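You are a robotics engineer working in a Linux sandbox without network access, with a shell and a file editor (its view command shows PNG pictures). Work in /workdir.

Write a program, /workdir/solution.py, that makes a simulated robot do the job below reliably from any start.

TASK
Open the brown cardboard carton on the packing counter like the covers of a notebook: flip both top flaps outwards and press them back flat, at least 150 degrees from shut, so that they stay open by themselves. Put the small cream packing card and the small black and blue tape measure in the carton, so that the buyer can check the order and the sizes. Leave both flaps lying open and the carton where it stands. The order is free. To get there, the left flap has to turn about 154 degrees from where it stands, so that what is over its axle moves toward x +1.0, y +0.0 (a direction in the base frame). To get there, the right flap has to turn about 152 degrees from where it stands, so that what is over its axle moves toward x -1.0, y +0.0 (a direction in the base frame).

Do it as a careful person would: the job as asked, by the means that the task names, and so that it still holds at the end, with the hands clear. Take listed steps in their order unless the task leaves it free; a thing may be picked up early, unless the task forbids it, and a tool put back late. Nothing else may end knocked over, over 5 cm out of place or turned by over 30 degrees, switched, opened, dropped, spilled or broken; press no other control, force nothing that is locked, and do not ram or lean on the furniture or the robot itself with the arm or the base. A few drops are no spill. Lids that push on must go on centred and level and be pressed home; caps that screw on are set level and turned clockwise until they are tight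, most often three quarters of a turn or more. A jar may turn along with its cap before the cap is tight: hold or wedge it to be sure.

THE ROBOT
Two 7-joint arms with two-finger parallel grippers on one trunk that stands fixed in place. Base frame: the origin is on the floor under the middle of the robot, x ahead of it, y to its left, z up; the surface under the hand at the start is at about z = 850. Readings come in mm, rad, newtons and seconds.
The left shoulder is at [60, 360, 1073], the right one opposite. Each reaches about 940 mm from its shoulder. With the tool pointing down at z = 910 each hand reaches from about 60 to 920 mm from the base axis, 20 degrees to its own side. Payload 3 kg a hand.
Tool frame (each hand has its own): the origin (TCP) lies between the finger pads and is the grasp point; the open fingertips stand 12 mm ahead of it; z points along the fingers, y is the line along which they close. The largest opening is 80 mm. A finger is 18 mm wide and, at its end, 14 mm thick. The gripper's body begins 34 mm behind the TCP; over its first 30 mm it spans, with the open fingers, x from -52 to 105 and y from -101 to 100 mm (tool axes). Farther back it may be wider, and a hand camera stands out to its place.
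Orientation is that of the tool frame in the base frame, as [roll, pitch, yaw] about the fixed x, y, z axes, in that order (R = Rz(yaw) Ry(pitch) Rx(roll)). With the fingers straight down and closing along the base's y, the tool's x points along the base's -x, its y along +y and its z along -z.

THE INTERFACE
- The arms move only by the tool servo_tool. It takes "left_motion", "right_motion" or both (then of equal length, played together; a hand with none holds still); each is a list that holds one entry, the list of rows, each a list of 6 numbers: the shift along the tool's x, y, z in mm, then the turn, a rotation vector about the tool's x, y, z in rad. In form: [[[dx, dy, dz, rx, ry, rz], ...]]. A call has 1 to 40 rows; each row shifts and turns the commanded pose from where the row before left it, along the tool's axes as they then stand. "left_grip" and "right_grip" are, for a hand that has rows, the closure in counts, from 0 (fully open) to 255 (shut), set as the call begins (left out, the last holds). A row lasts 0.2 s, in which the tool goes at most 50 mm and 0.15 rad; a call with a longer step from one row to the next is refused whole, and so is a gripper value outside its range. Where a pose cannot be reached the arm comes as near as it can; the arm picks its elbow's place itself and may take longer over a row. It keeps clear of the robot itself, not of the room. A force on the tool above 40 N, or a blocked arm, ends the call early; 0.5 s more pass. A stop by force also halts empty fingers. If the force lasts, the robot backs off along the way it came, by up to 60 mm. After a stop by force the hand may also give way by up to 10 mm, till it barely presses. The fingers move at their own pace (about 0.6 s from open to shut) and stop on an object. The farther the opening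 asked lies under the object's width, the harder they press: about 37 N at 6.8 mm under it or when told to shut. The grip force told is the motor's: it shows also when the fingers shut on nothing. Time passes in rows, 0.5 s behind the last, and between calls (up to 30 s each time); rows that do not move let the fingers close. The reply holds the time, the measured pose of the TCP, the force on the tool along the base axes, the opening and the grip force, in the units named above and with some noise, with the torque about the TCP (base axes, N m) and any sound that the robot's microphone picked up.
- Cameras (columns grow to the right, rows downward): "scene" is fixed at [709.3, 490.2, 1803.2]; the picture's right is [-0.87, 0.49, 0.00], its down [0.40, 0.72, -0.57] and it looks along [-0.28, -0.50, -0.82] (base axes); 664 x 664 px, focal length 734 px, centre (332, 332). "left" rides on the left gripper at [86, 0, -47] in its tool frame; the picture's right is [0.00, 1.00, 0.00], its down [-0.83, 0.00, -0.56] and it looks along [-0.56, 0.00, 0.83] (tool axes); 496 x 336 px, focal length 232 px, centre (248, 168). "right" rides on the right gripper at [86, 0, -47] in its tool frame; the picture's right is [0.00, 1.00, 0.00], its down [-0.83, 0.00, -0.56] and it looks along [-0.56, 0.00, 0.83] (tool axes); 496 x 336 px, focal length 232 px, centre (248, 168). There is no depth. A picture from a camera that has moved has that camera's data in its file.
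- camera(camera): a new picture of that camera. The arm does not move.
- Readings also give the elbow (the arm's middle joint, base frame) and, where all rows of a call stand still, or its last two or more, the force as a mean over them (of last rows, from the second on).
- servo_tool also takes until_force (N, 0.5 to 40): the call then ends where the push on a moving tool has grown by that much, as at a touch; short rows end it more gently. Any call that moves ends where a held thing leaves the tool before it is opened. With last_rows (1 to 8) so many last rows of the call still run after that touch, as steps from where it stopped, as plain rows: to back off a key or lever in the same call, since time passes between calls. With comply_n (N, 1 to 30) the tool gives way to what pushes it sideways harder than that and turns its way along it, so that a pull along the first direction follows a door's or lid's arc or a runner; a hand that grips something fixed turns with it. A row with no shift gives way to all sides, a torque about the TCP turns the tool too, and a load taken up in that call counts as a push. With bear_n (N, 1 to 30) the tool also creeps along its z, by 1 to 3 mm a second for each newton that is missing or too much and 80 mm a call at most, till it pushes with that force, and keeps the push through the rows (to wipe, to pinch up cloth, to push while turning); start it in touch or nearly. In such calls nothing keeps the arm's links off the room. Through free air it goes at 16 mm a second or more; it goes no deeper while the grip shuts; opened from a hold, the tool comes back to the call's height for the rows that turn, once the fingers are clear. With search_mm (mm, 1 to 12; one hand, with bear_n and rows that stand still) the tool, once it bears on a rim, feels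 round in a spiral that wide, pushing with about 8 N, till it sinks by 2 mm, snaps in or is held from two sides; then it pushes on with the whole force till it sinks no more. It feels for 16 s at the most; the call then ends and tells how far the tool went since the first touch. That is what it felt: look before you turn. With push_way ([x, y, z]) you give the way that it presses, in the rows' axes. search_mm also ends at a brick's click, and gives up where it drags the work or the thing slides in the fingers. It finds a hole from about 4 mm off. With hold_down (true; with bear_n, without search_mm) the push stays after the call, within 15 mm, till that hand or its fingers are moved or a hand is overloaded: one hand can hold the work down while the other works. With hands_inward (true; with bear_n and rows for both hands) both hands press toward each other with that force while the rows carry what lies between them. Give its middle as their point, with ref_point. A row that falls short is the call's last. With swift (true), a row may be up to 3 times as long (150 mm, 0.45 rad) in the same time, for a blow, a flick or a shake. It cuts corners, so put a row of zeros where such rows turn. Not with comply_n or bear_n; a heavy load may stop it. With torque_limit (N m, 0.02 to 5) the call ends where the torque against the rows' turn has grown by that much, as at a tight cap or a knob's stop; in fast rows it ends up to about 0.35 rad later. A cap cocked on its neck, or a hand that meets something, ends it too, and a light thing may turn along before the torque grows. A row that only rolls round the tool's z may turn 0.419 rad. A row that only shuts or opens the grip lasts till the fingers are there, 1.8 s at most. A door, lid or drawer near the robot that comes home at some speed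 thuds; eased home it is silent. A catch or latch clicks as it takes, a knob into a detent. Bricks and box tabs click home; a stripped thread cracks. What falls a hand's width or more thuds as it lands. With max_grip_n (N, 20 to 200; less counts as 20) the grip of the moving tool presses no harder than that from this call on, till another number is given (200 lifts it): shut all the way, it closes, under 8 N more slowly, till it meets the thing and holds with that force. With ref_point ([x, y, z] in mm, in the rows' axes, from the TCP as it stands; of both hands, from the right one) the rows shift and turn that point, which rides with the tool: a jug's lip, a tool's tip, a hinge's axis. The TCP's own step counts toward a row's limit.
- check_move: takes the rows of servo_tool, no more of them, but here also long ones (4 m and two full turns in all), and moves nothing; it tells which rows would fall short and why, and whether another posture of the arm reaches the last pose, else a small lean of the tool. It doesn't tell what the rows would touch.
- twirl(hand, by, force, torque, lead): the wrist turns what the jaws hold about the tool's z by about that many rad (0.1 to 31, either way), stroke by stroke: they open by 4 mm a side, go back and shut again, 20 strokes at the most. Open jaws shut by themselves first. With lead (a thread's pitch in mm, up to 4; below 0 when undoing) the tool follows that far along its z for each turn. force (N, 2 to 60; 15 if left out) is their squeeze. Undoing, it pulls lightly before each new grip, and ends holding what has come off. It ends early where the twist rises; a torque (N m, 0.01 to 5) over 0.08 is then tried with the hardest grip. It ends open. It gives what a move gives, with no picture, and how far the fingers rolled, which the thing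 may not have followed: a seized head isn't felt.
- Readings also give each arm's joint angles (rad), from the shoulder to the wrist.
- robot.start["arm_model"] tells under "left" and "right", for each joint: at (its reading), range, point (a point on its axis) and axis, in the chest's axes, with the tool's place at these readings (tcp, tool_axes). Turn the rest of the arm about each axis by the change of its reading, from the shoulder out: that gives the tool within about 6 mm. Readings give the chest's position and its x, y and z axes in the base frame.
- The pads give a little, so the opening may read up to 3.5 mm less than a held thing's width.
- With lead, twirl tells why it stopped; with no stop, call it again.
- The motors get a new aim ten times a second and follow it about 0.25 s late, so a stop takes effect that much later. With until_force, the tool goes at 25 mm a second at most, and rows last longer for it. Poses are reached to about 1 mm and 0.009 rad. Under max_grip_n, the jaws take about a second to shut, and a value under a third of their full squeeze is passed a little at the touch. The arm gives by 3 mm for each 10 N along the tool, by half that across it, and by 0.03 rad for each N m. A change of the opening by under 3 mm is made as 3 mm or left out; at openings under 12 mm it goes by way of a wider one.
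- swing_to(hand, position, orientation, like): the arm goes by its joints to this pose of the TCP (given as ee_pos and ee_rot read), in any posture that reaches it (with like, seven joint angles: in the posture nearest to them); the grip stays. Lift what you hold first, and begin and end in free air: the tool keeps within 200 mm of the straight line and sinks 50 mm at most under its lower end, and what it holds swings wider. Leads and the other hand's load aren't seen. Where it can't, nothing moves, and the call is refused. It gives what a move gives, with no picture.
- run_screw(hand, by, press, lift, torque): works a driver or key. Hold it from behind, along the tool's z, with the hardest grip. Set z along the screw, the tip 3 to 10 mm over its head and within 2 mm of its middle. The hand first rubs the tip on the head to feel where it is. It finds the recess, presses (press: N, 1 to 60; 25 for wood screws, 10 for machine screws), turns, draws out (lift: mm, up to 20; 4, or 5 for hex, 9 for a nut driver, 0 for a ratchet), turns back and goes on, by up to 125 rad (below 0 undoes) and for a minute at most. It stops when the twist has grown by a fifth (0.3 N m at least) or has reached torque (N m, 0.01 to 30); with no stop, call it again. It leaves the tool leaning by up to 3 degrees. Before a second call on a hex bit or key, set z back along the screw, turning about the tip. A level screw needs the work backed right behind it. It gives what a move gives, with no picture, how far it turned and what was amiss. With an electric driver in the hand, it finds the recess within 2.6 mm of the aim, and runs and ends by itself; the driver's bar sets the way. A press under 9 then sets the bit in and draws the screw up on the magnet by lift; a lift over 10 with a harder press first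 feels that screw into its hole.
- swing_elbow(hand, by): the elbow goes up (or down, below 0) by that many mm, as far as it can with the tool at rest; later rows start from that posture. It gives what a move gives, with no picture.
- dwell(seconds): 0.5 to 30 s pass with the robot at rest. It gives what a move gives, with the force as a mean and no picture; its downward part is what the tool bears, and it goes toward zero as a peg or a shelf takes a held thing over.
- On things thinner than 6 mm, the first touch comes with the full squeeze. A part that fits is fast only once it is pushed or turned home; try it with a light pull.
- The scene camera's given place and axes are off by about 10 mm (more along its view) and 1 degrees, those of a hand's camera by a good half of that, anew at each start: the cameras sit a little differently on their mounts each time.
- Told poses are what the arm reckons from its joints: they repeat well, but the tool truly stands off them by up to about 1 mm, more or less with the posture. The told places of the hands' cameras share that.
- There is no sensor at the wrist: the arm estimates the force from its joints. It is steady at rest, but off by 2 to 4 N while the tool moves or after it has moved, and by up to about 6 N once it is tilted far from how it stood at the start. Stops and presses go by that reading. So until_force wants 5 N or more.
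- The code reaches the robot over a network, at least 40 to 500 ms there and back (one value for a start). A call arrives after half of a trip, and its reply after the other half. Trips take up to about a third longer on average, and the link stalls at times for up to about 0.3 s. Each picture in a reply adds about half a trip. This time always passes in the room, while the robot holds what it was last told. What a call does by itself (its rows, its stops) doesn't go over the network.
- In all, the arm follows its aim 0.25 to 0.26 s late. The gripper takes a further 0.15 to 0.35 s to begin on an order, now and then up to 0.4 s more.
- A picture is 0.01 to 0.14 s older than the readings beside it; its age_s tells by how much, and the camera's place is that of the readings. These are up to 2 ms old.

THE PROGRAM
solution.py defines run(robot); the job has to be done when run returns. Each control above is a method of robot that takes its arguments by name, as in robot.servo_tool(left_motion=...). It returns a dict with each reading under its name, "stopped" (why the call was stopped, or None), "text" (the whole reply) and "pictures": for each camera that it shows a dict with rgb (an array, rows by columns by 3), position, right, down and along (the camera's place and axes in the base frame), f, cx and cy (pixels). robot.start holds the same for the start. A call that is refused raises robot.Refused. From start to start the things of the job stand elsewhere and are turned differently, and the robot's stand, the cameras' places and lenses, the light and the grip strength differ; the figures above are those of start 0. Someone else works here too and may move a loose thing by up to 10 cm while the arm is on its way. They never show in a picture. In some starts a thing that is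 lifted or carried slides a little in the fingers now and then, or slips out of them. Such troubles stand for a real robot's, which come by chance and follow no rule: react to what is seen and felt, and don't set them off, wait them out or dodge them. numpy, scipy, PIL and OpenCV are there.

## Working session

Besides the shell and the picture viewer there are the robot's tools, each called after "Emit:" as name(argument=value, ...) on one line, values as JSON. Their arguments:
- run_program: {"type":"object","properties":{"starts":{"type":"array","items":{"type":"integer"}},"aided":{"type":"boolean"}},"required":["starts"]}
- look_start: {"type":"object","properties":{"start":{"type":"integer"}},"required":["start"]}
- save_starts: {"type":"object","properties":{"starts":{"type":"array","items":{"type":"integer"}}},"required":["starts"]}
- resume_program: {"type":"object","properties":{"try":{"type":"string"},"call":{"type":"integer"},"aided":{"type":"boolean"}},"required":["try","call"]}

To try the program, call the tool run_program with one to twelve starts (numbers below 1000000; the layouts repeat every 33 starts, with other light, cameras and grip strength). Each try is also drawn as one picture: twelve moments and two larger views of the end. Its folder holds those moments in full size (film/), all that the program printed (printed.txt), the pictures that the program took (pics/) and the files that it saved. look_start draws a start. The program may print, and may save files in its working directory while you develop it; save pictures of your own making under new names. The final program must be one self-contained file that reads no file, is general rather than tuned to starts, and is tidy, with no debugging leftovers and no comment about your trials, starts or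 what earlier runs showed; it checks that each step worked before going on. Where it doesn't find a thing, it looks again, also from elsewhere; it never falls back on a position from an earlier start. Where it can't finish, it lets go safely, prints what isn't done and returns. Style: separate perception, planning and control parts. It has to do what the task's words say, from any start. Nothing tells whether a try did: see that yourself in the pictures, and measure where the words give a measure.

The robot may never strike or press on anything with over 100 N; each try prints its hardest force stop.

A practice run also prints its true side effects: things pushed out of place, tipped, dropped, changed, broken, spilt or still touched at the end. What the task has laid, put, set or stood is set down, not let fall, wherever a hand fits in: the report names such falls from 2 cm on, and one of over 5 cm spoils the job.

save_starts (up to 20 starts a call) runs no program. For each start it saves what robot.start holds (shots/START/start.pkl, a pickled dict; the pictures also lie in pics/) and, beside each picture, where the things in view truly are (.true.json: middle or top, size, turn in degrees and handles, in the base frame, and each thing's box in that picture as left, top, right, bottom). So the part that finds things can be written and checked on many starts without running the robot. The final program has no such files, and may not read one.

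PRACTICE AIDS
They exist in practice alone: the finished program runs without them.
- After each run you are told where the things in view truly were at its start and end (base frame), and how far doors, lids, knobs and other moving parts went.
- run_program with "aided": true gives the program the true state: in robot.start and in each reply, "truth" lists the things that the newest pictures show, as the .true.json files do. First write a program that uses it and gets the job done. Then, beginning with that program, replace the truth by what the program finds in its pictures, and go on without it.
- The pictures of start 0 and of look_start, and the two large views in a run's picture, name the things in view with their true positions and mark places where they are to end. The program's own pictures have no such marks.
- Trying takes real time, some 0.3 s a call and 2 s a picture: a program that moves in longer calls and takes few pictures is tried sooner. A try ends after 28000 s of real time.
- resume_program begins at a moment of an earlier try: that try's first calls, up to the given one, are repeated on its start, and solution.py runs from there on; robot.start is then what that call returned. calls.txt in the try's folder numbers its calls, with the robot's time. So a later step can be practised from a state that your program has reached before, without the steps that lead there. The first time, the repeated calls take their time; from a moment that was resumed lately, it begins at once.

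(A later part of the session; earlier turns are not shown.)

Emit:
run_program(starts=[430,433,451,458,444,431,445,448,439,453,456])

```text
start 430: the program ran to its end; ended at 320 s after 171 calls; force stops 0; side effects: none; picture: runs/093_start430/film.png
truly, at the start (base frame, mm): left flap middle [599.0, 110.0, 952.0], turned to 10.8 degrees (shut 0.0, open 170.0); right flap middle [475.0, 102.0, 954.0], turned to 12.9 degrees (shut 0.0, open 170.0); packing card middle [410.0, -320.0, 850.0], turned -90.0 degrees; unsealed red-marked Brivenn t-shirt carton middle [537.0, 106.0, 895.0], turned -176.0 degrees; tape measure middle [332.0, 260.0, 883.0], turned 47.0 degrees; lid middle [800.0, 200.0, 1060.0], turned -90.0 degrees; iron plug middle [885.0, 540.0, 1050.0], turned -90.0 degrees; bagged t-shirt middle [535.0, 104.0, 917.0]; water bottle middle [800.0, 200.0, 956.0], turned -90.0 degrees; tumbler middle [800.0, 320.0, 896.0], turned -90.0 degrees; bagged t-shirt middle [536.0, 107.0, 892.0]; rubber stamp middle [580.0, -230.0, 889.0], turned -90.0 degrees; pen pot middle [810.0, 460.0, 899.0], turned -90.0 degrees; bagged t-shirt middle [537.0, 109.0, 867.0]
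truly, at the end (base frame, mm): left flap middle [713.0, 115.0, 952.0], turned to 168.6 degrees (shut 0.0, open 170.0); right flap middle [363.0, 99.0, 955.0], turned to 166.0 degrees (shut 0.0, open 170.0); packing card middle [511.0, -59.0, 888.0], turned 3.0 degrees; unsealed red-marked Brivenn t-shirt carton middle [538.0, 107.0, 895.0], turned -177.0 degrees; tape measure middle [531.0, 269.0, 887.0], turned 3.0 degrees; rubber stamp middle [580.0, -230.0, 889.0], turned -90.0 degrees
truly, parts that move: left flap turns from 0 (shut) to 170 (open) degrees: 10.8 at the start, 10.8 to 168.6 on the way, 168.6 at the end; right flap turns from 0 (shut) to 170 (open) degrees: 12.9 at the start, -0 to 166 on the way, 166 at the end; cash box key turns from 0 (shut) to 90 (open) degrees: 0 at the start, 0 to 0 on the way, 0 at the end; cash box lid turns from 0 (shut) to 105 (open) degrees: -0 at the start, -0 to -0 on the way, -0 at the end; iron heat dial turns from 0 (shut) to 270 (open) degrees: 0 at the start, 0 to 0 on the way, 0 at the end; top packing counter drawer slides from 0 (shut) to 488 (open) mm: 0 at the start, 0 to 0 on the way, 0 at the end
put the tape measure in: the tape is not where it was
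put the tape measure in: it has slipped out of the fingers
Done.

start 433: the program ran to its end; ended at 323 s after 177 calls; force stops 0; side effects: none; picture: runs/093_start433/film.png
truly, at the start (base frame, mm): left flap middle [596.0, 57.0, 952.0], turned to 10.8 degrees (shut 0.0, open 170.0); right flap middle [472.0, 63.0, 954.0], turned to 12.9 degrees (shut 0.0, open 170.0); packing card middle [410.0, -420.0, 850.0], turned -90.0 degrees; unsealed red-marked Brivenn t-shirt carton middle [534.0, 60.0, 895.0], turned 177.0 degrees; tape measure middle [344.0, 210.0, 883.0], turned 18.0 degrees; lid middle [800.0, 100.0, 1060.0], turned -90.0 degrees; water bottle middle [800.0, 100.0, 956.0], turned -90.0 degrees; iron plug middle [885.0, 440.0, 1050.0], turned -90.0 degrees; bagged t-shirt middle [532.0, 58.0, 917.0]; tumbler middle [800.0, 220.0, 896.0], turned -90.0 degrees; pen pot middle [810.0, 360.0, 899.0], turned -90.0 degrees; bagged t-shirt middle [533.0, 61.0, 892.0]; bagged t-shirt middle [534.0, 63.0, 867.0]; rubber stamp middle [580.0, -330.0, 889.0], turned -90.0 degrees; iron cord middle [824.0, 474.0, 901.0]
truly, at the end (base frame, mm): left flap middle [706.0, 52.0, 952.0], turned to 168.4 degrees (shut 0.0, open 170.0); right flap middle [357.0, 69.0, 955.0], turned to 165.8 degrees (shut 0.0, open 170.0); packing card middle [487.0, -104.0, 889.0], turned -3.0 degrees; unsealed red-marked Brivenn t-shirt carton middle [531.0, 60.0, 895.0], turned 177.0 degrees; tape measure middle [542.0, 224.0, 887.0], turned 1.0 degrees; rubber stamp middle [580.0, -330.0, 889.0], turned -90.0 degrees
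truly, parts that move: left flap turns from 0 (shut) to 170 (open) degrees: 10.8 at the start, 10.8 to 168.4 on the way, 168.4 at the end; right flap turns from 0 (shut) to 170 (open) degrees: 12.9 at the start, -0 to 165.8 on the way, 165.8 at the end; cash box key turns from 0 (shut) to 90 (open) degrees: 0 at the start, 0 to 0 on the way, 0 at the end; cash box lid turns from 0 (shut) to 105 (open) degrees: -0 at the start, -0 to -0 on the way, -0 at the end; iron heat dial turns from 0 (shut) to 270 (open) degrees: 0 at the start, 0 to 0 on the way, 0 at the end; top packing counter drawer slides from 0 (shut) to 488 (open) mm: 0 at the start, 0 to 0 on the way, 0 at the end
put the tape measure in: it has slipped out of the fingers
stow the tape measure in an end of the carton: the tape is not where it was
Done.

start 451: the program ran to its end; ended at 299 s after 159 calls; force stops 0; side effects: none; picture: runs/093_start451/film.png
truly, at the start (base frame, mm): left flap middle [668.0, 113.0, 952.0], turned to 10.8 degrees (shut 0.0, open 170.0); right flap middle [552.0, 159.0, 954.0], turned to 12.9 degrees (shut 0.0, open 170.0); packing card middle [460.0, -370.0, 850.0], turned -90.0 degrees; unsealed red-marked Brivenn t-shirt carton middle [610.0, 136.0, 895.0], turned 159.0 degrees; tape measure middle [385.0, 332.0, 883.0], turned 132.0 degrees; rubber stamp middle [630.0, -280.0, 889.0], turned -90.0 degrees; bagged t-shirt middle [608.0, 135.0, 917.0]
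truly, at the end (base frame, mm): left flap middle [772.0, 72.0, 955.0], turned to 165.8 degrees (shut 0.0, open 170.0); right flap middle [447.0, 201.0, 955.0], turned to 166.2 degrees (shut 0.0, open 170.0); packing card middle [545.0, -16.0, 888.0], turned -22.0 degrees; unsealed red-marked Brivenn t-shirt carton middle [610.0, 136.0, 895.0], turned 158.0 degrees; tape measure middle [668.0, 284.0, 887.0], turned 157.0 degrees; rubber stamp middle [630.0, -280.0, 889.0], turned -90.0 degrees
truly, parts that move: left flap turns from 0 (shut) to 170 (open) degrees: 10.8 at the start, 10.8 to 166.2 on the way, 165.8 at the end; right flap turns from 0 (shut) to 170 (open) degrees: 12.9 at the start, 0.5 to 166.2 on the way, 166.2 at the end; iron heat dial turns from 0 (shut) to 270 (open) degrees: 0 at the start, 0 to 0 on the way, 0 at the end; top packing counter drawer slides from 0 (shut) to 488 (open) mm: 0 at the start, 0 to 0 on the way, 0 at the end; cash box key turns from 0 (shut) to 90 (open) degrees: 0 at the start, 0 to 0 on the way, 0 at the end; cash box lid turns from 0 (shut) to 105 (open) degrees: -0 at the start, -0 to -0 on the way, -0 at the end
Done.

start 458: the program ran to its end; ended at 240 s after 122 calls; force stops 0; side effects: none; picture: runs/093_start458/film.png
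truly, at the start (base frame, mm): left flap middle [510.0, 8.0, 952.0], turned to 10.8 degrees (shut 0.0, open 170.0); right flap middle [387.0, 22.0, 954.0], turned to 12.9 degrees (shut 0.0, open 170.0); packing card middle [360.0, -370.0, 850.0], turned -90.0 degrees; unsealed red-marked Brivenn t-shirt carton middle [449.0, 15.0, 895.0], turned 173.0 degrees; tape measure middle [650.0, 270.0, 883.0], turned 29.0 degrees; lid middle [750.0, 150.0, 1060.0], turned -90.0 degrees; water bottle middle [750.0, 150.0, 956.0], turned -90.0 degrees; bagged t-shirt middle [447.0, 13.0, 917.0]; bagged t-shirt middle [448.0, 16.0, 892.0]; tumbler middle [750.0, 270.0, 896.0], turned -90.0 degrees; rubber stamp middle [530.0, -280.0, 889.0], turned -90.0 degrees; pen pot middle [760.0, 410.0, 899.0], turned -90.0 degrees; iron plug middle [835.0, 490.0, 1050.0], turned -90.0 degrees
truly, at the end (base frame, mm): left flap middle [625.0, -6.0, 956.0], turned to 164.8 degrees (shut 0.0, open 170.0); right flap middle [278.0, 35.0, 953.0], turned to 168.3 degrees (shut 0.0, open 170.0); packing card middle [465.0, -153.0, 888.0], turned -7.0 degrees; unsealed red-marked Brivenn t-shirt carton middle [452.0, 15.0, 895.0], turned 173.0 degrees; tape measure middle [470.0, 175.0, 887.0], turned 174.0 degrees; rubber stamp middle [530.0, -280.0, 889.0], turned -90.0 degrees
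truly, parts that move: left flap turns from 0 (shut) to 170 (open) degrees: 10.8 at the start, 1.9 to 164.8 on the way, 164.8 at the end; right flap turns from 0 (shut) to 170 (open) degrees: 12.9 at the start, 12.9 to 168.3 on the way, 168.3 at the end; cash box key turns from 0 (shut) to 90 (open) degrees: 0 at the start, 0 to 0 on the way, 0 at the end; cash box lid turns from 0 (shut) to 105 (open) degrees: -0 at the start, -0 to -0 on the way, -0 at the end; top packing counter drawer slides from 0 (shut) to 488 (open) mm: 0 at the start, 0 to 0 on the way, 0 at the end
put the card in: the card is not where it was
Done.

start 444: the program ran to its end; ended at 303 s after 152 calls; force stops 0; side effects: none; picture: runs/093_start444/film.png
truly, at the start (base frame, mm): left flap middle [532.0, -50.0, 952.0], turned to 10.8 degrees (shut 0.0, open 170.0); right flap middle [408.0, -50.0, 954.0], turned to 12.9 degrees (shut 0.0, open 170.0); packing card middle [360.0, -470.0, 850.0], turned -90.0 degrees; unsealed red-marked Brivenn t-shirt carton middle [470.0, -50.0, 895.0], turned -180.0 degrees; tape measure middle [401.0, 196.0, 883.0], turned -120.0 degrees; lid middle [750.0, 50.0, 1060.0], turned -90.0 degrees; iron plug middle [835.0, 390.0, 1050.0], turned -90.0 degrees; water bottle middle [750.0, 50.0, 956.0], turned -90.0 degrees; rubber stamp middle [530.0, -380.0, 889.0], turned -90.0 degrees; tumbler middle [750.0, 170.0, 896.0], turned -90.0 degrees; pen pot middle [760.0, 310.0, 899.0], turned -90.0 degrees; bagged t-shirt middle [468.0, -52.0, 917.0]
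truly, at the end (base frame, mm): left flap middle [645.0, -52.0, 952.0], turned to 168.8 degrees (shut 0.0, open 170.0); right flap middle [295.0, -48.0, 955.0], turned to 165.8 degrees (shut 0.0, open 170.0); packing card middle [445.0, -214.0, 888.0], turned -1.0 degrees; unsealed red-marked Brivenn t-shirt carton middle [470.0, -50.0, 895.0], turned 179.0 degrees; tape measure middle [471.0, 114.0, 887.0], turned 179.0 degrees; rubber stamp middle [530.0, -380.0, 889.0], turned -90.0 degrees
truly, parts that move: left flap turns from 0 (shut) to 170 (open) degrees: 10.8 at the start, 10.8 to 168.8 on the way, 168.8 at the end; right flap turns from 0 (shut) to 170 (open) degrees: 12.9 at the start, -0 to 165.8 on the way, 165.8 at the end; cash box lid turns from 0 (shut) to 105 (open) degrees: -0 at the start, -0 to -0 on the way, -0 at the end; cash box key turns from 0 (shut) to 90 (open) degrees: 0 at the start, 0 to 0 on the way, 0 at the end; iron heat dial turns from 0 (shut) to 270 (open) degrees: 0 at the start, 0 to 0 on the way, 0 at the end; top packing counter drawer slides from 0 (shut) to 488 (open) mm: 0 at the start, 0 to 0 on the way, 0 at the end
Done.

start 431: the program ran to its end; ended at 250 s after 134 calls; force stops 0; side effects: none; picture: runs/093_start431/film.png
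truly, at the start (base frame, mm): left flap middle [582.0, 50.0, 952.0], turned to 10.8 degrees (shut 0.0, open 170.0); right flap middle [458.0, 50.0, 954.0], turned to 12.9 degrees (shut 0.0, open 170.0); packing card middle [410.0, -370.0, 850.0], turned -90.0 degrees; unsealed red-marked Brivenn t-shirt carton middle [520.0, 50.0, 895.0], turned -180.0 degrees; tape measure middle [469.0, 274.0, 883.0], turned 171.0 degrees; lid middle [800.0, 150.0, 1060.0], turned -90.0 degrees; rubber stamp middle [580.0, -280.0, 889.0], turned -90.0 degrees; bagged t-shirt middle [518.0, 48.0, 917.0]; ink pad middle [760.0, -270.0, 858.0], turned -90.0 degrees; bagged t-shirt middle [519.0, 51.0, 892.0]; water bottle middle [800.0, 150.0, 956.0], turned -90.0 degrees; bagged t-shirt middle [520.0, 53.0, 867.0]; cash box key middle [656.0, -509.0, 886.0], turned to 0.0 degrees (shut 0.0, open 90.0); cash box lid middle [741.0, -510.0, 913.0], turned to -0.0 degrees (shut 0.0, open 105.0); tumbler middle [800.0, 270.0, 896.0], turned -90.0 degrees
truly, at the end (base frame, mm): left flap middle [695.0, 50.0, 955.0], turned to 166.0 degrees (shut 0.0, open 170.0); right flap middle [346.0, 50.0, 953.0], turned to 167.7 degrees (shut 0.0, open 170.0); packing card middle [526.0, -115.0, 888.0], turned 0.0 degrees; unsealed red-marked Brivenn t-shirt carton middle [521.0, 50.0, 895.0], turned 180.0 degrees; tape measure middle [522.0, 210.0, 887.0], turned 0.0 degrees; rubber stamp middle [580.0, -280.0, 889.0], turned -90.0 degrees
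truly, parts that move: left flap turns from 0 (shut) to 170 (open) degrees: 10.8 at the start, 2.8 to 166 on the way, 166 at the end; right flap turns from 0 (shut) to 170 (open) degrees: 12.9 at the start, 12.9 to 167.7 on the way, 167.7 at the end; cash box key turns from 0 (shut) to 90 (open) degrees: 0 at the start, 0 to 0 on the way, 0 at the end; cash box lid turns from 0 (shut) to 105 (open) degrees: -0 at the start, -0 to -0 on the way, -0 at the end; top packing counter drawer slides from 0 (shut) to 488 (open) mm: 0 at the start, 0 to 0 on the way, 0 at the end
put the tape measure in: the tape is not where it was
Done.

start 445: the program ran to its end; ended at 233 s after 118 calls; force stops 0; side effects: none; picture: runs/093_start445/film.png
truly, at the start (base frame, mm): left flap middle [641.0, 60.0, 952.0], turned to 10.8 degrees (shut 0.0, open 170.0); right flap middle [517.0, 59.0, 954.0], turned to 12.9 degrees (shut 0.0, open 170.0); packing card middle [460.0, -270.0, 850.0], turned -90.0 degrees; unsealed red-marked Brivenn t-shirt carton middle [579.0, 59.0, 895.0], turned -180.0 degrees; tape measure middle [406.0, 470.0, 883.0], turned 2.0 degrees; lid middle [850.0, 250.0, 1060.0], turned -90.0 degrees; rubber stamp middle [630.0, -180.0, 889.0], turned -90.0 degrees; bagged t-shirt middle [577.0, 57.0, 917.0]; ink pad middle [810.0, -170.0, 858.0], turned -90.0 degrees; cash box key middle [706.0, -409.0, 886.0], turned to 0.0 degrees (shut 0.0, open 90.0); cash box lid middle [791.0, -410.0, 913.0], turned to -0.0 degrees (shut 0.0, open 105.0); water bottle middle [850.0, 250.0, 956.0], turned -90.0 degrees; bagged t-shirt middle [578.0, 60.0, 892.0]; bagged t-shirt middle [579.0, 62.0, 867.0]
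truly, at the end (base frame, mm): left flap middle [753.0, 61.0, 953.0], turned to 167.7 degrees (shut 0.0, open 170.0); right flap middle [403.0, 58.0, 953.0], turned to 167.7 degrees (shut 0.0, open 170.0); packing card middle [545.0, -105.0, 888.0], turned 0.0 degrees; unsealed red-marked Brivenn t-shirt carton middle [578.0, 59.0, 895.0], turned -180.0 degrees; tape measure middle [576.0, 221.0, 887.0], turned 1.0 degrees; lid middle [850.0, 250.0, 1060.0], turned -90.0 degrees; rubber stamp middle [630.0, -180.0, 889.0], turned -90.0 degrees
truly, parts that move: left flap turns from 0 (shut) to 170 (open) degrees: 10.8 at the start, 3.2 to 167.7 on the way, 167.7 at the end; right flap turns from 0 (shut) to 170 (open) degrees: 12.9 at the start, 12.9 to 167.7 on the way, 167.7 at the end; cash box key turns from 0 (shut) to 90 (open) degrees: 0 at the start, 0 to 0 on the way, 0 at the end; cash box lid turns from 0 (shut) to 105 (open) degrees: -0 at the start, -0 to -0 on the way, -0 at the end; top packing counter drawer slides from 0 (shut) to 488 (open) mm: 0 at the start, 0 to 0 on the way, 0 at the end
Done.

start 448: the program ran to its end; ended at 222 s after 119 calls; force stops 0; side effects: none; picture: runs/093_start448/film.png
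truly, at the start (base frame, mm): left flap middle [754.0, 123.0, 952.0], turned to 10.8 degrees (shut 0.0, open 170.0); right flap middle [633.0, 95.0, 954.0], turned to 12.9 degrees (shut 0.0, open 170.0); packing card middle [560.0, -320.0, 850.0], turned -90.0 degrees; unsealed red-marked Brivenn t-shirt carton middle [694.0, 109.0, 895.0], turned -167.0 degrees; tape measure middle [519.0, 441.0, 883.0], turned -16.0 degrees; bagged t-shirt middle [693.0, 107.0, 917.0]; bagged t-shirt middle [693.0, 109.0, 892.0]; lid middle [950.0, 200.0, 1060.0], turned -90.0 degrees; rubber stamp middle [730.0, -230.0, 889.0], turned -90.0 degrees
truly, at the end (base frame, mm): left flap middle [863.0, 152.0, 951.0], turned to 170.0 degrees (shut 0.0, open 170.0); right flap middle [524.0, 67.0, 955.0], turned to 165.6 degrees (shut 0.0, open 170.0); packing card middle [731.0, -52.0, 888.0], turned 14.0 degrees; unsealed red-marked Brivenn t-shirt carton middle [693.0, 109.0, 895.0], turned -166.0 degrees; tape measure middle [653.0, 267.0, 887.0], turned 14.0 degrees
truly, parts that move: left flap turns from 0 (shut) to 170 (open) degrees: 10.8 at the start, 10.8 to 170 on the way, 170 at the end; right flap turns from 0 (shut) to 170 (open) degrees: 12.9 at the start, -0 to 165.6 on the way, 165.6 at the end; top packing counter drawer slides from 0 (shut) to 488 (open) mm: 0 at the start, 0 to 0 on the way, 0 at the end; iron heat dial turns from 0 (shut) to 270 (open) degrees: 0 at the start, 0 to 0 on the way, 0 at the end; cash box key turns from 0 (shut) to 90 (open) degrees: 0 at the start, 0 to 0 on the way, 0 at the end; cash box lid turns from 0 (shut) to 105 (open) degrees: -0 at the start, -0 to -0 on the way, -0 at the end
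Done.

start 439: the program ran to its end; ended at 284 s after 136 calls; force stops 0; side effects: none; picture: runs/093_start439/film.png
truly, at the start (base frame, mm): left flap middle [734.0, -36.0, 952.0], turned to 10.8 degrees (shut 0.0, open 170.0); right flap middle [610.0, -32.0, 954.0], turned to 12.9 degrees (shut 0.0, open 170.0); packing card middle [510.0, -420.0, 850.0], turned -90.0 degrees; unsealed red-marked Brivenn t-shirt carton middle [672.0, -34.0, 895.0], turned 178.0 degrees; tape measure middle [471.0, 300.0, 883.0], turned -10.0 degrees; rubber stamp middle [680.0, -330.0, 889.0], turned -90.0 degrees
truly, at the end (base frame, mm): left flap middle [844.0, -43.0, 951.0], turned to 169.5 degrees (shut 0.0, open 170.0); right flap middle [495.0, -26.0, 955.0], turned to 165.5 degrees (shut 0.0, open 170.0); packing card middle [673.0, -199.0, 888.0], turned -3.0 degrees; unsealed red-marked Brivenn t-shirt carton middle [669.0, -34.0, 895.0], turned 177.0 degrees; tape measure middle [676.0, 128.0, 887.0], turned -2.0 degrees; rubber stamp middle [680.0, -330.0, 889.0], turned -90.0 degrees
truly, parts that move: left flap turns from 0 (shut) to 170 (open) degrees: 10.8 at the start, 10.8 to 169.5 on the way, 169.5 at the end; right flap turns from 0 (shut) to 170 (open) degrees: 12.9 at the start, 0.2 to 165.5 on the way, 165.5 at the end; cash box key turns from 0 (shut) to 90 (open) degrees: 0 at the start, 0 to 0 on the way, 0 at the end; cash box lid turns from 0 (shut) to 105 (open) degrees: -0 at the start, -0 to -0 on the way, -0 at the end; top packing counter drawer slides from 0 (shut) to 488 (open) mm: 0 at the start, 0 to 0 on the way, 0 at the end
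Done.

start 453: the program ran to its end; ended at 349 s after 151 calls; force stops 0; side effects: none; picture: runs/093_start453/film.png
truly, at the start (base frame, mm): left flap middle [696.0, 40.0, 952.0], turned to 10.8 degrees (shut 0.0, open 170.0); right flap middle [573.0, 56.0, 954.0], turned to 12.9 degrees (shut 0.0, open 170.0); packing card middle [460.0, -320.0, 850.0], turned -90.0 degrees; unsealed red-marked Brivenn t-shirt carton middle [635.0, 48.0, 895.0], turned 173.0 degrees; tape measure middle [429.0, 395.0, 883.0], turned 21.0 degrees; rubber stamp middle [630.0, -230.0, 889.0], turned -90.0 degrees; bagged t-shirt middle [633.0, 46.0, 917.0]; bagged t-shirt middle [634.0, 49.0, 892.0]; lid middle [850.0, 200.0, 1060.0], turned -90.0 degrees; bagged t-shirt middle [636.0, 51.0, 867.0]
truly, at the end (base frame, mm): left flap middle [804.0, 27.0, 951.0], turned to 170.0 degrees (shut 0.0, open 170.0); right flap middle [457.0, 72.0, 956.0], turned to 165.2 degrees (shut 0.0, open 170.0); packing card middle [607.0, -103.0, 892.0], turned -7.0 degrees; unsealed red-marked Brivenn t-shirt carton middle [630.0, 49.0, 895.0], turned 173.0 degrees; tape measure middle [651.0, 209.0, 887.0], turned -7.0 degrees; lid middle [858.0, 245.0, 1060.0], turned -90.0 degrees; rubber stamp middle [630.0, -230.0, 889.0], turned -90.0 degrees
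truly, parts that move: left flap turns from 0 (shut) to 170 (open) degrees: 10.8 at the start, 10.8 to 170 on the way, 170 at the end; right flap turns from 0 (shut) to 170 (open) degrees: 12.9 at the start, -0 to 165.2 on the way, 165.2 at the end; cash box key turns from 0 (shut) to 90 (open) degrees: 0 at the start, 0 to 0 on the way, 0 at the end; cash box lid turns from 0 (shut) to 105 (open) degrees: -0 at the start, -0 to -0 on the way, -0 at the end; top packing counter drawer slides from 0 (shut) to 488 (open) mm: 0 at the start, 0 to 0 on the way, 0 at the end
put the card in: the card is not where it was
Done.

start 456: the program ran to its end; ended at 286 s after 136 calls; force stops 0; side effects: none; picture: runs/093_start456/film.png
truly, at the start (base frame, mm): left flap middle [715.0, -52.0, 952.0], turned to 10.8 degrees (shut 0.0, open 170.0); right flap middle [592.0, -34.0, 954.0], turned to 12.9 degrees (shut 0.0, open 170.0); packing card middle [460.0, -420.0, 850.0], turned -90.0 degrees; unsealed red-marked Brivenn t-shirt carton middle [654.0, -43.0, 895.0], turned 172.0 degrees; tape measure middle [563.0, 256.0, 883.0], turned -66.0 degrees; rubber stamp middle [630.0, -330.0, 889.0], turned -90.0 degrees; lid middle [850.0, 100.0, 1060.0], turned -90.0 degrees; bagged t-shirt middle [652.0, -45.0, 917.0]; ink pad middle [810.0, -320.0, 858.0], turned -90.0 degrees; bagged t-shirt middle [653.0, -42.0, 892.0]; water bottle middle [850.0, 100.0, 956.0], turned -90.0 degrees
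truly, at the end (base frame, mm): left flap middle [825.0, -71.0, 953.0], turned to 167.9 degrees (shut 0.0, open 170.0); right flap middle [480.0, -15.0, 955.0], turned to 165.5 degrees (shut 0.0, open 170.0); packing card middle [635.0, -208.0, 888.0], turned -9.0 degrees; unsealed red-marked Brivenn t-shirt carton middle [652.0, -43.0, 895.0], turned 171.0 degrees; tape measure middle [678.0, 117.0, 887.0], turned 171.0 degrees; lid middle [862.0, 143.0, 1060.0], turned -92.0 degrees; rubber stamp middle [630.0, -330.0, 889.0], turned -90.0 degrees
truly, parts that move: left flap turns from 0 (shut) to 170 (open) degrees: 10.8 at the start, 10.8 to 167.9 on the way, 167.9 at the end; right flap turns from 0 (shut) to 170 (open) degrees: 12.9 at the start, -0 to 165.5 on the way, 165.5 at the end; cash box key turns from 0 (shut) to 90 (open) degrees: 0 at the start, 0 to 0 on the way, 0 at the end; cash box lid turns from 0 (shut) to 105 (open) degrees: -0 at the start, -0 to -0 on the way, -0 at the end; top packing counter drawer slides from 0 (shut) to 488 (open) mm: 0 at the start, 0 to 0 on the way, 0 at the end
Done.
```

Emit:
run_program(starts=[429,432,434,435,436,437,438,440,441,442,443])

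```text
start 429: the program ran to its end; ended at 209 s after 106 calls; force stops 0; side effects: none; picture: runs/094_start429/film.png
truly, at the start (base frame, mm): left flap middle [582.0, 100.0, 952.0], turned to 10.8 degrees (shut 0.0, open 170.0); right flap middle [458.0, 100.0, 954.0], turned to 12.9 degrees (shut 0.0, open 170.0); packing card middle [410.0, -320.0, 850.0], turned -90.0 degrees; unsealed red-marked Brivenn t-shirt carton middle [520.0, 100.0, 895.0], turned -180.0 degrees; tape measure middle [413.0, 385.0, 883.0], turned -16.0 degrees; rubber stamp middle [580.0, -230.0, 889.0], turned -90.0 degrees; bagged t-shirt middle [518.0, 98.0, 917.0]; bagged t-shirt middle [519.0, 101.0, 892.0]; lid middle [800.0, 200.0, 1060.0], turned -90.0 degrees; ink pad middle [760.0, -220.0, 858.0], turned -90.0 degrees; bagged t-shirt middle [520.0, 103.0, 867.0]; tape dispenser middle [810.0, -20.0, 886.0], turned -90.0 degrees
truly, at the end (base frame, mm): left flap middle [696.0, 100.0, 955.0], turned to 165.4 degrees (shut 0.0, open 170.0); right flap middle [346.0, 100.0, 952.0], turned to 169.0 degrees (shut 0.0, open 170.0); packing card middle [488.0, -65.0, 889.0], turned 0.0 degrees; unsealed red-marked Brivenn t-shirt carton middle [521.0, 100.0, 895.0], turned -180.0 degrees; tape measure middle [521.0, 264.0, 887.0], turned 0.0 degrees; rubber stamp middle [580.0, -230.0, 889.0], turned -90.0 degrees
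truly, parts that move: left flap turns from 0 (shut) to 170 (open) degrees: 10.8 at the start, 1.8 to 165.4 on the way, 165.4 at the end; right flap turns from 0 (shut) to 170 (open) degrees: 12.9 at the start, 12.9 to 169 on the way, 169 at the end; cash box key turns from 0 (shut) to 90 (open) degrees: 0 at the start, 0 to 0 on the way, 0 at the end; cash box lid turns from 0 (shut) to 105 (open) degrees: -0 at the start, -0 to -0 on the way, -0 at the end; iron heat dial turns from 0 (shut) to 270 (open) degrees: 0 at the start, 0 to 0 on the way, 0 at the end; top packing counter drawer slides from 0 (shut) to 488 (open) mm: 0 at the start, 0 to 0 on the way, 0 at the end
Done.

start 432: the program ran to its end; ended at 451 s after 228 calls; force stops 0; side effects: none; picture: runs/094_start432/film.png
truly, at the start (base frame, mm): left flap middle [667.0, 60.0, 952.0], turned to 10.8 degrees (shut 0.0, open 170.0); right flap middle [543.0, 56.0, 954.0], turned to 12.9 degrees (shut 0.0, open 170.0); packing card middle [460.0, -370.0, 850.0], turned -90.0 degrees; unsealed red-marked Brivenn t-shirt carton middle [605.0, 58.0, 895.0], turned -178.0 degrees; tape measure middle [425.0, 362.0, 883.0], turned 119.0 degrees; lid middle [850.0, 150.0, 1060.0], turned -90.0 degrees; bagged t-shirt middle [603.0, 56.0, 917.0]; bagged t-shirt middle [604.0, 59.0, 892.0]; bagged t-shirt middle [605.0, 61.0, 867.0]; rubber stamp middle [630.0, -280.0, 889.0], turned -90.0 degrees; water bottle middle [850.0, 150.0, 956.0], turned -90.0 degrees
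truly, at the end (base frame, mm): left flap middle [777.0, 67.0, 951.0], turned to 170.0 degrees (shut 0.0, open 170.0); right flap middle [427.0, 50.0, 956.0], turned to 164.9 degrees (shut 0.0, open 170.0); packing card middle [578.0, -108.0, 888.0], turned 3.0 degrees; unsealed red-marked Brivenn t-shirt carton middle [601.0, 58.0, 895.0], turned -177.0 degrees; tape measure middle [593.0, 221.0, 887.0], turned 3.0 degrees; rubber stamp middle [630.0, -280.0, 889.0], turned -90.0 degrees
truly, parts that move: left flap turns from 0 (shut) to 170 (open) degrees: 10.8 at the start, 10.8 to 170 on the way, 170 at the end; right flap turns from 0 (shut) to 170 (open) degrees: 12.9 at the start, -0 to 164.9 on the way, 164.9 at the end; cash box key turns from 0 (shut) to 90 (open) degrees: 0 at the start, 0 to 0 on the way, 0 at the end; cash box lid turns from 0 (shut) to 105 (open) degrees: -0 at the start, -0 to -0 on the way, -0 at the end; top packing counter drawer slides from 0 (shut) to 488 (open) mm: 0 at the start, 0 to 0 on the way, 0 at the end
put the tape measure in: it has slipped out of the fingers
put the card in: the card is not where it was
Done.

start 434: the program ran to its end; ended at 239 s after 130 calls; force stops 0; side effects: none; picture: runs/094_start434/film.png
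truly, at the start (base frame, mm): left flap middle [632.0, 68.0, 952.0], turned to 10.8 degrees (shut 0.0, open 170.0); right flap middle [532.0, -6.0, 954.0], turned to 12.9 degrees (shut 0.0, open 170.0); packing card middle [460.0, -370.0, 850.0], turned -90.0 degrees; unsealed red-marked Brivenn t-shirt carton middle [582.0, 31.0, 895.0], turned -144.0 degrees; tape measure middle [637.0, 382.0, 883.0], turned 116.0 degrees; rubber stamp middle [630.0, -280.0, 889.0], turned -90.0 degrees; lid middle [850.0, 150.0, 1060.0], turned -90.0 degrees; bagged t-shirt middle [582.0, 28.0, 917.0]; bagged t-shirt middle [581.0, 31.0, 892.0]
truly, at the end (base frame, mm): left flap middle [723.0, 134.0, 956.0], turned to 165.2 degrees (shut 0.0, open 170.0); right flap middle [441.0, -72.0, 953.0], turned to 167.7 degrees (shut 0.0, open 170.0); packing card middle [662.0, -114.0, 888.0], turned 36.0 degrees; unsealed red-marked Brivenn t-shirt carton middle [583.0, 31.0, 895.0], turned -144.0 degrees; tape measure middle [485.0, 163.0, 887.0], turned 35.0 degrees; rubber stamp middle [630.0, -280.0, 889.0], turned -90.0 degrees
truly, parts that move: left flap turns from 0 (shut) to 170 (open) degrees: 10.8 at the start, 3.7 to 165.2 on the way, 165.2 at the end; right flap turns from 0 (shut) to 170 (open) degrees: 12.9 at the start, 12.9 to 167.7 on the way, 167.7 at the end; cash box key turns from 0 (shut) to 90 (open) degrees: 0 at the start, 0 to 0 on the way, 0 at the end; cash box lid turns from 0 (shut) to 105 (open) degrees: -0 at the start, -0 to -0 on the way, -0 at the end; top packing counter drawer slides from 0 (shut) to 488 (open) mm: 0 at the start, 0 to 0 on the way, 0 at the end; iron heat dial turns from 0 (shut) to 270 (open) degrees: 0 at the start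, 0 to 0 on the way, 0 at the end
Done.

start 435: the program ran to its end; ended at 247 s after 141 calls; force stops 0; side effects: none; picture: runs/094_start435/film.png
truly, at the start (base frame, mm): left flap middle [645.0, 139.0, 952.0], turned to 10.8 degrees (shut 0.0, open 170.0); right flap middle [615.0, 19.0, 954.0], turned to 12.9 degrees (shut 0.0, open 170.0); packing card middle [510.0, -370.0, 850.0], turned -90.0 degrees; unsealed red-marked Brivenn t-shirt carton middle [630.0, 79.0, 895.0], turned -104.0 degrees; tape measure middle [634.0, 372.0, 883.0], turned 65.0 degrees; bagged t-shirt middle [632.0, 77.0, 917.0]; bagged t-shirt middle [629.0, 78.0, 892.0]; bagged t-shirt middle [627.0, 80.0, 867.0]; lid middle [900.0, 150.0, 1060.0], turned -90.0 degrees
truly, at the end (base frame, mm): left flap middle [672.0, 250.0, 953.0], turned to 168.2 degrees (shut 0.0, open 170.0); right flap middle [589.0, -90.0, 952.0], turned to 168.4 degrees (shut 0.0, open 170.0); packing card middle [773.0, 40.0, 890.0], turned -104.0 degrees; unsealed red-marked Brivenn t-shirt carton middle [630.0, 80.0, 895.0], turned -104.0 degrees; tape measure middle [474.0, 117.0, 887.0], turned 76.0 degrees
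truly, parts that move: left flap turns from 0 (shut) to 170 (open) degrees: 10.8 at the start, 2.7 to 168.2 on the way, 168.2 at the end; right flap turns from 0 (shut) to 170 (open) degrees: 12.9 at the start, 12.9 to 168.4 on the way, 168.4 at the end; cash box key turns from 0 (shut) to 90 (open) degrees: 0 at the start, 0 to 0 on the way, 0 at the end; top packing counter drawer slides from 0 (shut) to 488 (open) mm: 0 at the start, 0 to 0 on the way, 0 at the end; cash box lid turns from 0 (shut) to 105 (open) degrees: -0 at the start, -0 to -0 on the way, -0 at the end
Done.

start 436: the program ran to its end; ended at 327 s after 138 calls; force stops 0; side effects: none; picture: runs/094_start436/film.png
truly, at the start (base frame, mm): left flap middle [648.0, 67.0, 952.0], turned to 10.8 degrees (shut 0.0, open 170.0); right flap middle [531.0, 108.0, 954.0], turned to 12.9 degrees (shut 0.0, open 170.0); packing card middle [460.0, -370.0, 850.0], turned -90.0 degrees; unsealed red-marked Brivenn t-shirt carton middle [590.0, 87.0, 895.0], turned 161.0 degrees; tape measure middle [541.0, 390.0, 883.0], turned -151.0 degrees; lid middle [850.0, 150.0, 1060.0], turned -90.0 degrees; bagged t-shirt middle [588.0, 86.0, 917.0]; bagged t-shirt middle [589.0, 88.0, 892.0]; rubber stamp middle [630.0, -280.0, 889.0], turned -90.0 degrees; bagged t-shirt middle [591.0, 90.0, 867.0]; water bottle middle [850.0, 150.0, 956.0], turned -90.0 degrees; tumbler middle [850.0, 270.0, 896.0], turned -90.0 degrees; iron plug middle [935.0, 490.0, 1050.0], turned -90.0 degrees; pen pot middle [860.0, 410.0, 899.0], turned -90.0 degrees; ink pad middle [810.0, -270.0, 858.0], turned -90.0 degrees
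truly, at the end (base frame, mm): left flap middle [754.0, 29.0, 951.0], turned to 170.0 degrees (shut 0.0, open 170.0); right flap middle [424.0, 146.0, 955.0], turned to 165.3 degrees (shut 0.0, open 170.0); packing card middle [502.0, -58.0, 889.0], turned -19.0 degrees; unsealed red-marked Brivenn t-shirt carton middle [589.0, 88.0, 895.0], turned 161.0 degrees; tape measure middle [642.0, 239.0, 887.0], turned -20.0 degrees; rubber stamp middle [630.0, -280.0, 889.0], turned -90.0 degrees
truly, parts that move: left flap turns from 0 (shut) to 170 (open) degrees: 10.8 at the start, 10.8 to 170 on the way, 170 at the end; right flap turns from 0 (shut) to 170 (open) degrees: 12.9 at the start, 0.2 to 165.3 on the way, 165.3 at the end; cash box key turns from 0 (shut) to 90 (open) degrees: 0 at the start, 0 to 0 on the way, 0 at the end; cash box lid turns from 0 (shut) to 105 (open) degrees: -0 at the start, -0 to -0 on the way, -0 at the end; iron heat dial turns from 0 (shut) to 270 (open) degrees: 0 at the start, 0 to 0 on the way, 0 at the end; top packing counter drawer slides from 0 (shut) to 488 (open) mm: 0 at the start, 0 to 0 on the way, 0 at the end
Done.

start 437: the program ran to its end; ended at 224 s after 130 calls; force stops 0; side effects: none; picture: runs/094_start437/film.png
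truly, at the start (base frame, mm): left flap middle [492.0, 29.0, 952.0], turned to 10.8 degrees (shut 0.0, open 170.0); right flap middle [406.0, 119.0, 954.0], turned to 12.9 degrees (shut 0.0, open 170.0); packing card middle [360.0, -370.0, 850.0], turned -90.0 degrees; unsealed red-marked Brivenn t-shirt carton middle [449.0, 74.0, 895.0], turned 134.0 degrees; tape measure middle [640.0, 384.0, 883.0], turned -116.0 degrees; lid middle [750.0, 150.0, 1060.0], turned -90.0 degrees; iron plug middle [835.0, 490.0, 1050.0], turned -90.0 degrees; water bottle middle [750.0, 150.0, 956.0], turned -90.0 degrees; rubber stamp middle [530.0, -280.0, 889.0], turned -90.0 degrees; tumbler middle [750.0, 270.0, 896.0], turned -90.0 degrees; pen pot middle [760.0, 410.0, 899.0], turned -90.0 degrees; ink pad middle [710.0, -270.0, 858.0], turned -90.0 degrees; bagged t-shirt middle [446.0, 74.0, 917.0]; iron cord middle [774.0, 524.0, 901.0]; bagged t-shirt middle [449.0, 75.0, 892.0]; tape dispenser middle [760.0, -70.0, 886.0], turned -90.0 degrees
truly, at the end (base frame, mm): left flap middle [572.0, -54.0, 955.0], turned to 165.6 degrees (shut 0.0, open 170.0); right flap middle [330.0, 198.0, 953.0], turned to 167.9 degrees (shut 0.0, open 170.0); packing card middle [335.0, -45.0, 888.0], turned -46.0 degrees; unsealed red-marked Brivenn t-shirt carton middle [451.0, 72.0, 895.0], turned 134.0 degrees; tape measure middle [569.0, 184.0, 887.0], turned 134.0 degrees
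truly, parts that move: left flap turns from 0 (shut) to 170 (open) degrees: 10.8 at the start, 2.1 to 165.6 on the way, 165.6 at the end; right flap turns from 0 (shut) to 170 (open) degrees: 12.9 at the start, 12.9 to 167.9 on the way, 167.9 at the end; cash box key turns from 0 (shut) to 90 (open) degrees: 0 at the start, 0 to 0 on the way, 0 at the end; cash box lid turns from 0 (shut) to 105 (open) degrees: -0 at the start, -0 to -0 on the way, -0 at the end; top packing counter drawer slides from 0 (shut) to 488 (open) mm: 0 at the start, 0 to 0 on the way, 0 at the end
Done.

start 438: the program ran to its end; ended at 239 s after 118 calls; force stops 0; side effects: none; picture: runs/094_start438/film.png
truly, at the start (base frame, mm): left flap middle [570.0, 160.0, 952.0], turned to 10.8 degrees (shut 0.0, open 170.0); right flap middle [452.0, 120.0, 954.0], turned to 12.9 degrees (shut 0.0, open 170.0); packing card middle [410.0, -270.0, 850.0], turned -90.0 degrees; unsealed red-marked Brivenn t-shirt carton middle [511.0, 140.0, 895.0], turned -161.0 degrees; tape measure middle [523.0, 477.0, 883.0], turned 178.0 degrees; bagged t-shirt middle [510.0, 138.0, 917.0]; bagged t-shirt middle [510.0, 140.0, 892.0]; rubber stamp middle [580.0, -180.0, 889.0], turned -90.0 degrees; bagged t-shirt middle [510.0, 143.0, 867.0]; lid middle [800.0, 250.0, 1060.0], turned -90.0 degrees; ink pad middle [760.0, -170.0, 858.0], turned -90.0 degrees; tape dispenser middle [810.0, 30.0, 886.0], turned -90.0 degrees; water bottle middle [800.0, 250.0, 956.0], turned -90.0 degrees
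truly, at the end (base frame, mm): left flap middle [676.0, 195.0, 955.0], turned to 165.9 degrees (shut 0.0, open 170.0); right flap middle [344.0, 84.0, 953.0], turned to 167.7 degrees (shut 0.0, open 170.0); packing card middle [557.0, -19.0, 888.0], turned 19.0 degrees; unsealed red-marked Brivenn t-shirt carton middle [510.0, 140.0, 895.0], turned -161.0 degrees; tape measure middle [457.0, 295.0, 887.0], turned -162.0 degrees; rubber stamp middle [580.0, -180.0, 889.0], turned -90.0 degrees
truly, parts that move: left flap turns from 0 (shut) to 170 (open) degrees: 10.8 at the start, 2.8 to 165.9 on the way, 165.9 at the end; right flap turns from 0 (shut) to 170 (open) degrees: 12.9 at the start, 12.9 to 167.7 on the way, 167.7 at the end; cash box key turns from 0 (shut) to 90 (open) degrees: 0 at the start, 0 to 0 on the way, 0 at the end; cash box lid turns from 0 (shut) to 105 (open) degrees: -0 at the start, -0 to -0 on the way, -0 at the end; top packing counter drawer slides from 0 (shut) to 488 (open) mm: 0 at the start, 0 to 0 on the way, 0 at the end
Done.

start 440: the program ran to its end; ended at 343 s after 170 calls; force stops 0; side effects: none; picture: runs/094_start440/film.png
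truly, at the start (base frame, mm): left flap middle [600.0, -29.0, 952.0], turned to 10.8 degrees (shut 0.0, open 170.0); right flap middle [536.0, 77.0, 954.0], turned to 12.9 degrees (shut 0.0, open 170.0); packing card middle [460.0, -370.0, 850.0], turned -90.0 degrees; unsealed red-marked Brivenn t-shirt carton middle [568.0, 24.0, 895.0], turned 121.0 degrees; tape measure middle [558.0, 361.0, 883.0], turned -73.0 degrees; lid middle [850.0, 150.0, 1060.0], turned -90.0 degrees; water bottle middle [850.0, 150.0, 956.0], turned -90.0 degrees; bagged t-shirt middle [565.0, 25.0, 917.0]; tumbler middle [850.0, 270.0, 896.0], turned -90.0 degrees; bagged t-shirt middle [568.0, 25.0, 892.0]; rubber stamp middle [630.0, -280.0, 889.0], turned -90.0 degrees; iron plug middle [935.0, 490.0, 1050.0], turned -90.0 degrees; pen pot middle [860.0, 410.0, 899.0], turned -90.0 degrees; bagged t-shirt middle [571.0, 25.0, 867.0]
truly, at the end (base frame, mm): left flap middle [659.0, -128.0, 954.0], turned to 167.2 degrees (shut 0.0, open 170.0); right flap middle [479.0, 172.0, 954.0], turned to 166.7 degrees (shut 0.0, open 170.0); packing card middle [415.0, -42.0, 888.0], turned -59.0 degrees; unsealed red-marked Brivenn t-shirt carton middle [569.0, 22.0, 895.0], turned 121.0 degrees; tape measure middle [707.0, 105.0, 887.0], turned -60.0 degrees; rubber stamp middle [630.0, -280.0, 889.0], turned -90.0 degrees
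truly, parts that move: left flap turns from 0 (shut) to 170 (open) degrees: 10.8 at the start, 10.8 to 167.2 on the way, 167.2 at the end; right flap turns from 0 (shut) to 170 (open) degrees: 12.9 at the start, 0.6 to 166.7 on the way, 166.7 at the end; cash box key turns from 0 (shut) to 90 (open) degrees: 0 at the start, 0 to 0 on the way, 0 at the end; cash box lid turns from 0 (shut) to 105 (open) degrees: -0 at the start, -0 to -0 on the way, -0 at the end; top packing counter drawer slides from 0 (shut) to 488 (open) mm: 0 at the start, 0 to 0 on the way, 0 at the end; iron heat dial turns from 0 (shut) to 270 (open) degrees: 0 at the start, 0 to 0 on the way, 0 at the end
put the tape measure in: it has slipped out of the fingers
Done.

start 441: the program ran to its end; ended at 286 s after 153 calls; force stops 0; side effects: none; picture: runs/094_start441/film.png
truly, at the start (base frame, mm): left flap middle [684.0, -97.0, 952.0], turned to 10.8 degrees (shut 0.0, open 170.0); right flap middle [642.0, 20.0, 954.0], turned to 12.9 degrees (shut 0.0, open 170.0); packing card middle [560.0, -470.0, 850.0], turned -90.0 degrees; unsealed red-marked Brivenn t-shirt carton middle [663.0, -39.0, 895.0], turned 110.0 degrees; tape measure middle [706.0, 212.0, 883.0], turned 3.0 degrees; rubber stamp middle [730.0, -380.0, 889.0], turned -90.0 degrees
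truly, at the end (base frame, mm): left flap middle [725.0, -204.0, 953.0], turned to 167.6 degrees (shut 0.0, open 170.0); right flap middle [603.0, 123.0, 955.0], turned to 166.0 degrees (shut 0.0, open 170.0); packing card middle [522.0, -132.0, 888.0], turned -70.0 degrees; unsealed red-marked Brivenn t-shirt carton middle [664.0, -40.0, 895.0], turned 110.0 degrees; tape measure middle [818.0, 17.0, 887.0], turned 111.0 degrees
truly, parts that move: left flap turns from 0 (shut) to 170 (open) degrees: 10.8 at the start, 10.8 to 167.6 on the way, 167.6 at the end; right flap turns from 0 (shut) to 170 (open) degrees: 12.9 at the start, 0.9 to 166 on the way, 166 at the end; top packing counter drawer slides from 0 (shut) to 488 (open) mm: 0 at the start, 0 to 0 on the way, 0 at the end; cash box key turns from 0 (shut) to 90 (open) degrees: 0 at the start, 0 to 0 on the way, 0 at the end; cash box lid turns from 0 (shut) to 105 (open) degrees: -0 at the start, -0 to -0 on the way, -0 at the end
put the tape measure in: the tape is not where it was
Done.

start 442: the program ran to its end; ended at 311 s after 143 calls; force stops 0; side effects: none; picture: runs/094_start442/film.png
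truly, at the start (base frame, mm): left flap middle [639.0, 32.0, 952.0], turned to 10.8 degrees (shut 0.0, open 170.0); right flap middle [518.0, 4.0, 954.0], turned to 12.9 degrees (shut 0.0, open 170.0); packing card middle [410.0, -370.0, 850.0], turned -90.0 degrees; unsealed red-marked Brivenn t-shirt carton middle [579.0, 18.0, 895.0], turned -167.0 degrees; tape measure middle [410.0, 377.0, 883.0], turned -135.0 degrees; lid middle [800.0, 150.0, 1060.0], turned -90.0 degrees; rubber stamp middle [580.0, -280.0, 889.0], turned -90.0 degrees; iron plug middle [885.0, 490.0, 1050.0], turned -90.0 degrees; water bottle middle [800.0, 150.0, 956.0], turned -90.0 degrees; tumbler middle [800.0, 270.0, 896.0], turned -90.0 degrees; pen pot middle [810.0, 410.0, 899.0], turned -90.0 degrees; ink pad middle [760.0, -270.0, 858.0], turned -90.0 degrees; cash box lid middle [741.0, -510.0, 913.0], turned to -0.0 degrees (shut 0.0, open 105.0); cash box key middle [656.0, -509.0, 886.0], turned to 0.0 degrees (shut 0.0, open 90.0); iron cord middle [824.0, 524.0, 901.0]; bagged t-shirt middle [578.0, 16.0, 917.0]
truly, at the end (base frame, mm): left flap middle [750.0, 58.0, 954.0], turned to 166.5 degrees (shut 0.0, open 170.0); right flap middle [409.0, -21.0, 953.0], turned to 167.8 degrees (shut 0.0, open 170.0); packing card middle [623.0, -141.0, 888.0], turned 13.0 degrees; unsealed red-marked Brivenn t-shirt carton middle [580.0, 18.0, 895.0], turned -167.0 degrees; tape measure middle [543.0, 178.0, 887.0], turned -168.0 degrees; rubber stamp middle [580.0, -280.0, 889.0], turned -90.0 degrees; lid middle [824.0, 158.0, 1060.0], turned -91.0 degrees
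truly, parts that move: left flap turns from 0 (shut) to 170 (open) degrees: 10.8 at the start, 3.1 to 166.5 on the way, 166.5 at the end; right flap turns from 0 (shut) to 170 (open) degrees: 12.9 at the start, 12.9 to 167.8 on the way, 167.8 at the end; cash box lid turns from 0 (shut) to 105 (open) degrees: -0 at the start, -0 to -0 on the way, -0 at the end; cash box key turns from 0 (shut) to 90 (open) degrees: 0 at the start, 0 to 0 on the way, 0 at the end; top packing counter drawer slides from 0 (shut) to 488 (open) mm: 0 at the start, 0 to 0 on the way, 0 at the end
open the far flap: the carton is not where it was
Done.

start 443: the program ran to its end; ended at 248 s after 120 calls; force stops 0; side effects: none; picture: runs/094_start443/film.png
truly, at the start (base frame, mm): left flap middle [706.0, 50.0, 952.0], turned to 10.8 degrees (shut 0.0, open 170.0); right flap middle [584.0, 26.0, 954.0], turned to 12.9 degrees (shut 0.0, open 170.0); packing card middle [510.0, -370.0, 850.0], turned -90.0 degrees; unsealed red-marked Brivenn t-shirt carton middle [645.0, 38.0, 895.0], turned -169.0 degrees; tape measure middle [501.0, 349.0, 883.0], turned 20.0 degrees; lid middle [900.0, 150.0, 1060.0], turned -90.0 degrees; rubber stamp middle [680.0, -280.0, 889.0], turned -90.0 degrees; bagged t-shirt middle [644.0, 36.0, 917.0]; bagged t-shirt middle [644.0, 38.0, 892.0]; bagged t-shirt middle [645.0, 41.0, 867.0]; water bottle middle [900.0, 150.0, 956.0], turned -90.0 degrees; ink pad middle [860.0, -270.0, 858.0], turned -90.0 degrees; tumbler middle [900.0, 270.0, 896.0], turned -90.0 degrees; cash box key middle [756.0, -509.0, 886.0], turned to 0.0 degrees (shut 0.0, open 90.0)
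truly, at the end (base frame, mm): left flap middle [817.0, 75.0, 955.0], turned to 166.2 degrees (shut 0.0, open 170.0); right flap middle [475.0, 2.0, 952.0], turned to 168.5 degrees (shut 0.0, open 170.0); packing card middle [700.0, -105.0, 891.0], turned -168.0 degrees; unsealed red-marked Brivenn t-shirt carton middle [646.0, 39.0, 895.0], turned -168.0 degrees; tape measure middle [613.0, 198.0, 887.0], turned 12.0 degrees; rubber stamp middle [680.0, -280.0, 889.0], turned -90.0 degrees
truly, parts that move: left flap turns from 0 (shut) to 170 (open) degrees: 10.8 at the start, 3.9 to 166.2 on the way, 166.2 at the end; right flap turns from 0 (shut) to 170 (open) degrees: 12.9 at the start, 12.9 to 168.5 on the way, 168.5 at the end; cash box key turns from 0 (shut) to 90 (open) degrees: 0 at the start, 0 to 0 on the way, 0 at the end; cash box lid turns from 0 (shut) to 105 (open) degrees: -0 at the start, -0 to -0 on the way, -0 at the end; top packing counter drawer slides from 0 (shut) to 488 (open) mm: 0 at the start, 0 to 0 on the way, 0 at the end
Done.
```

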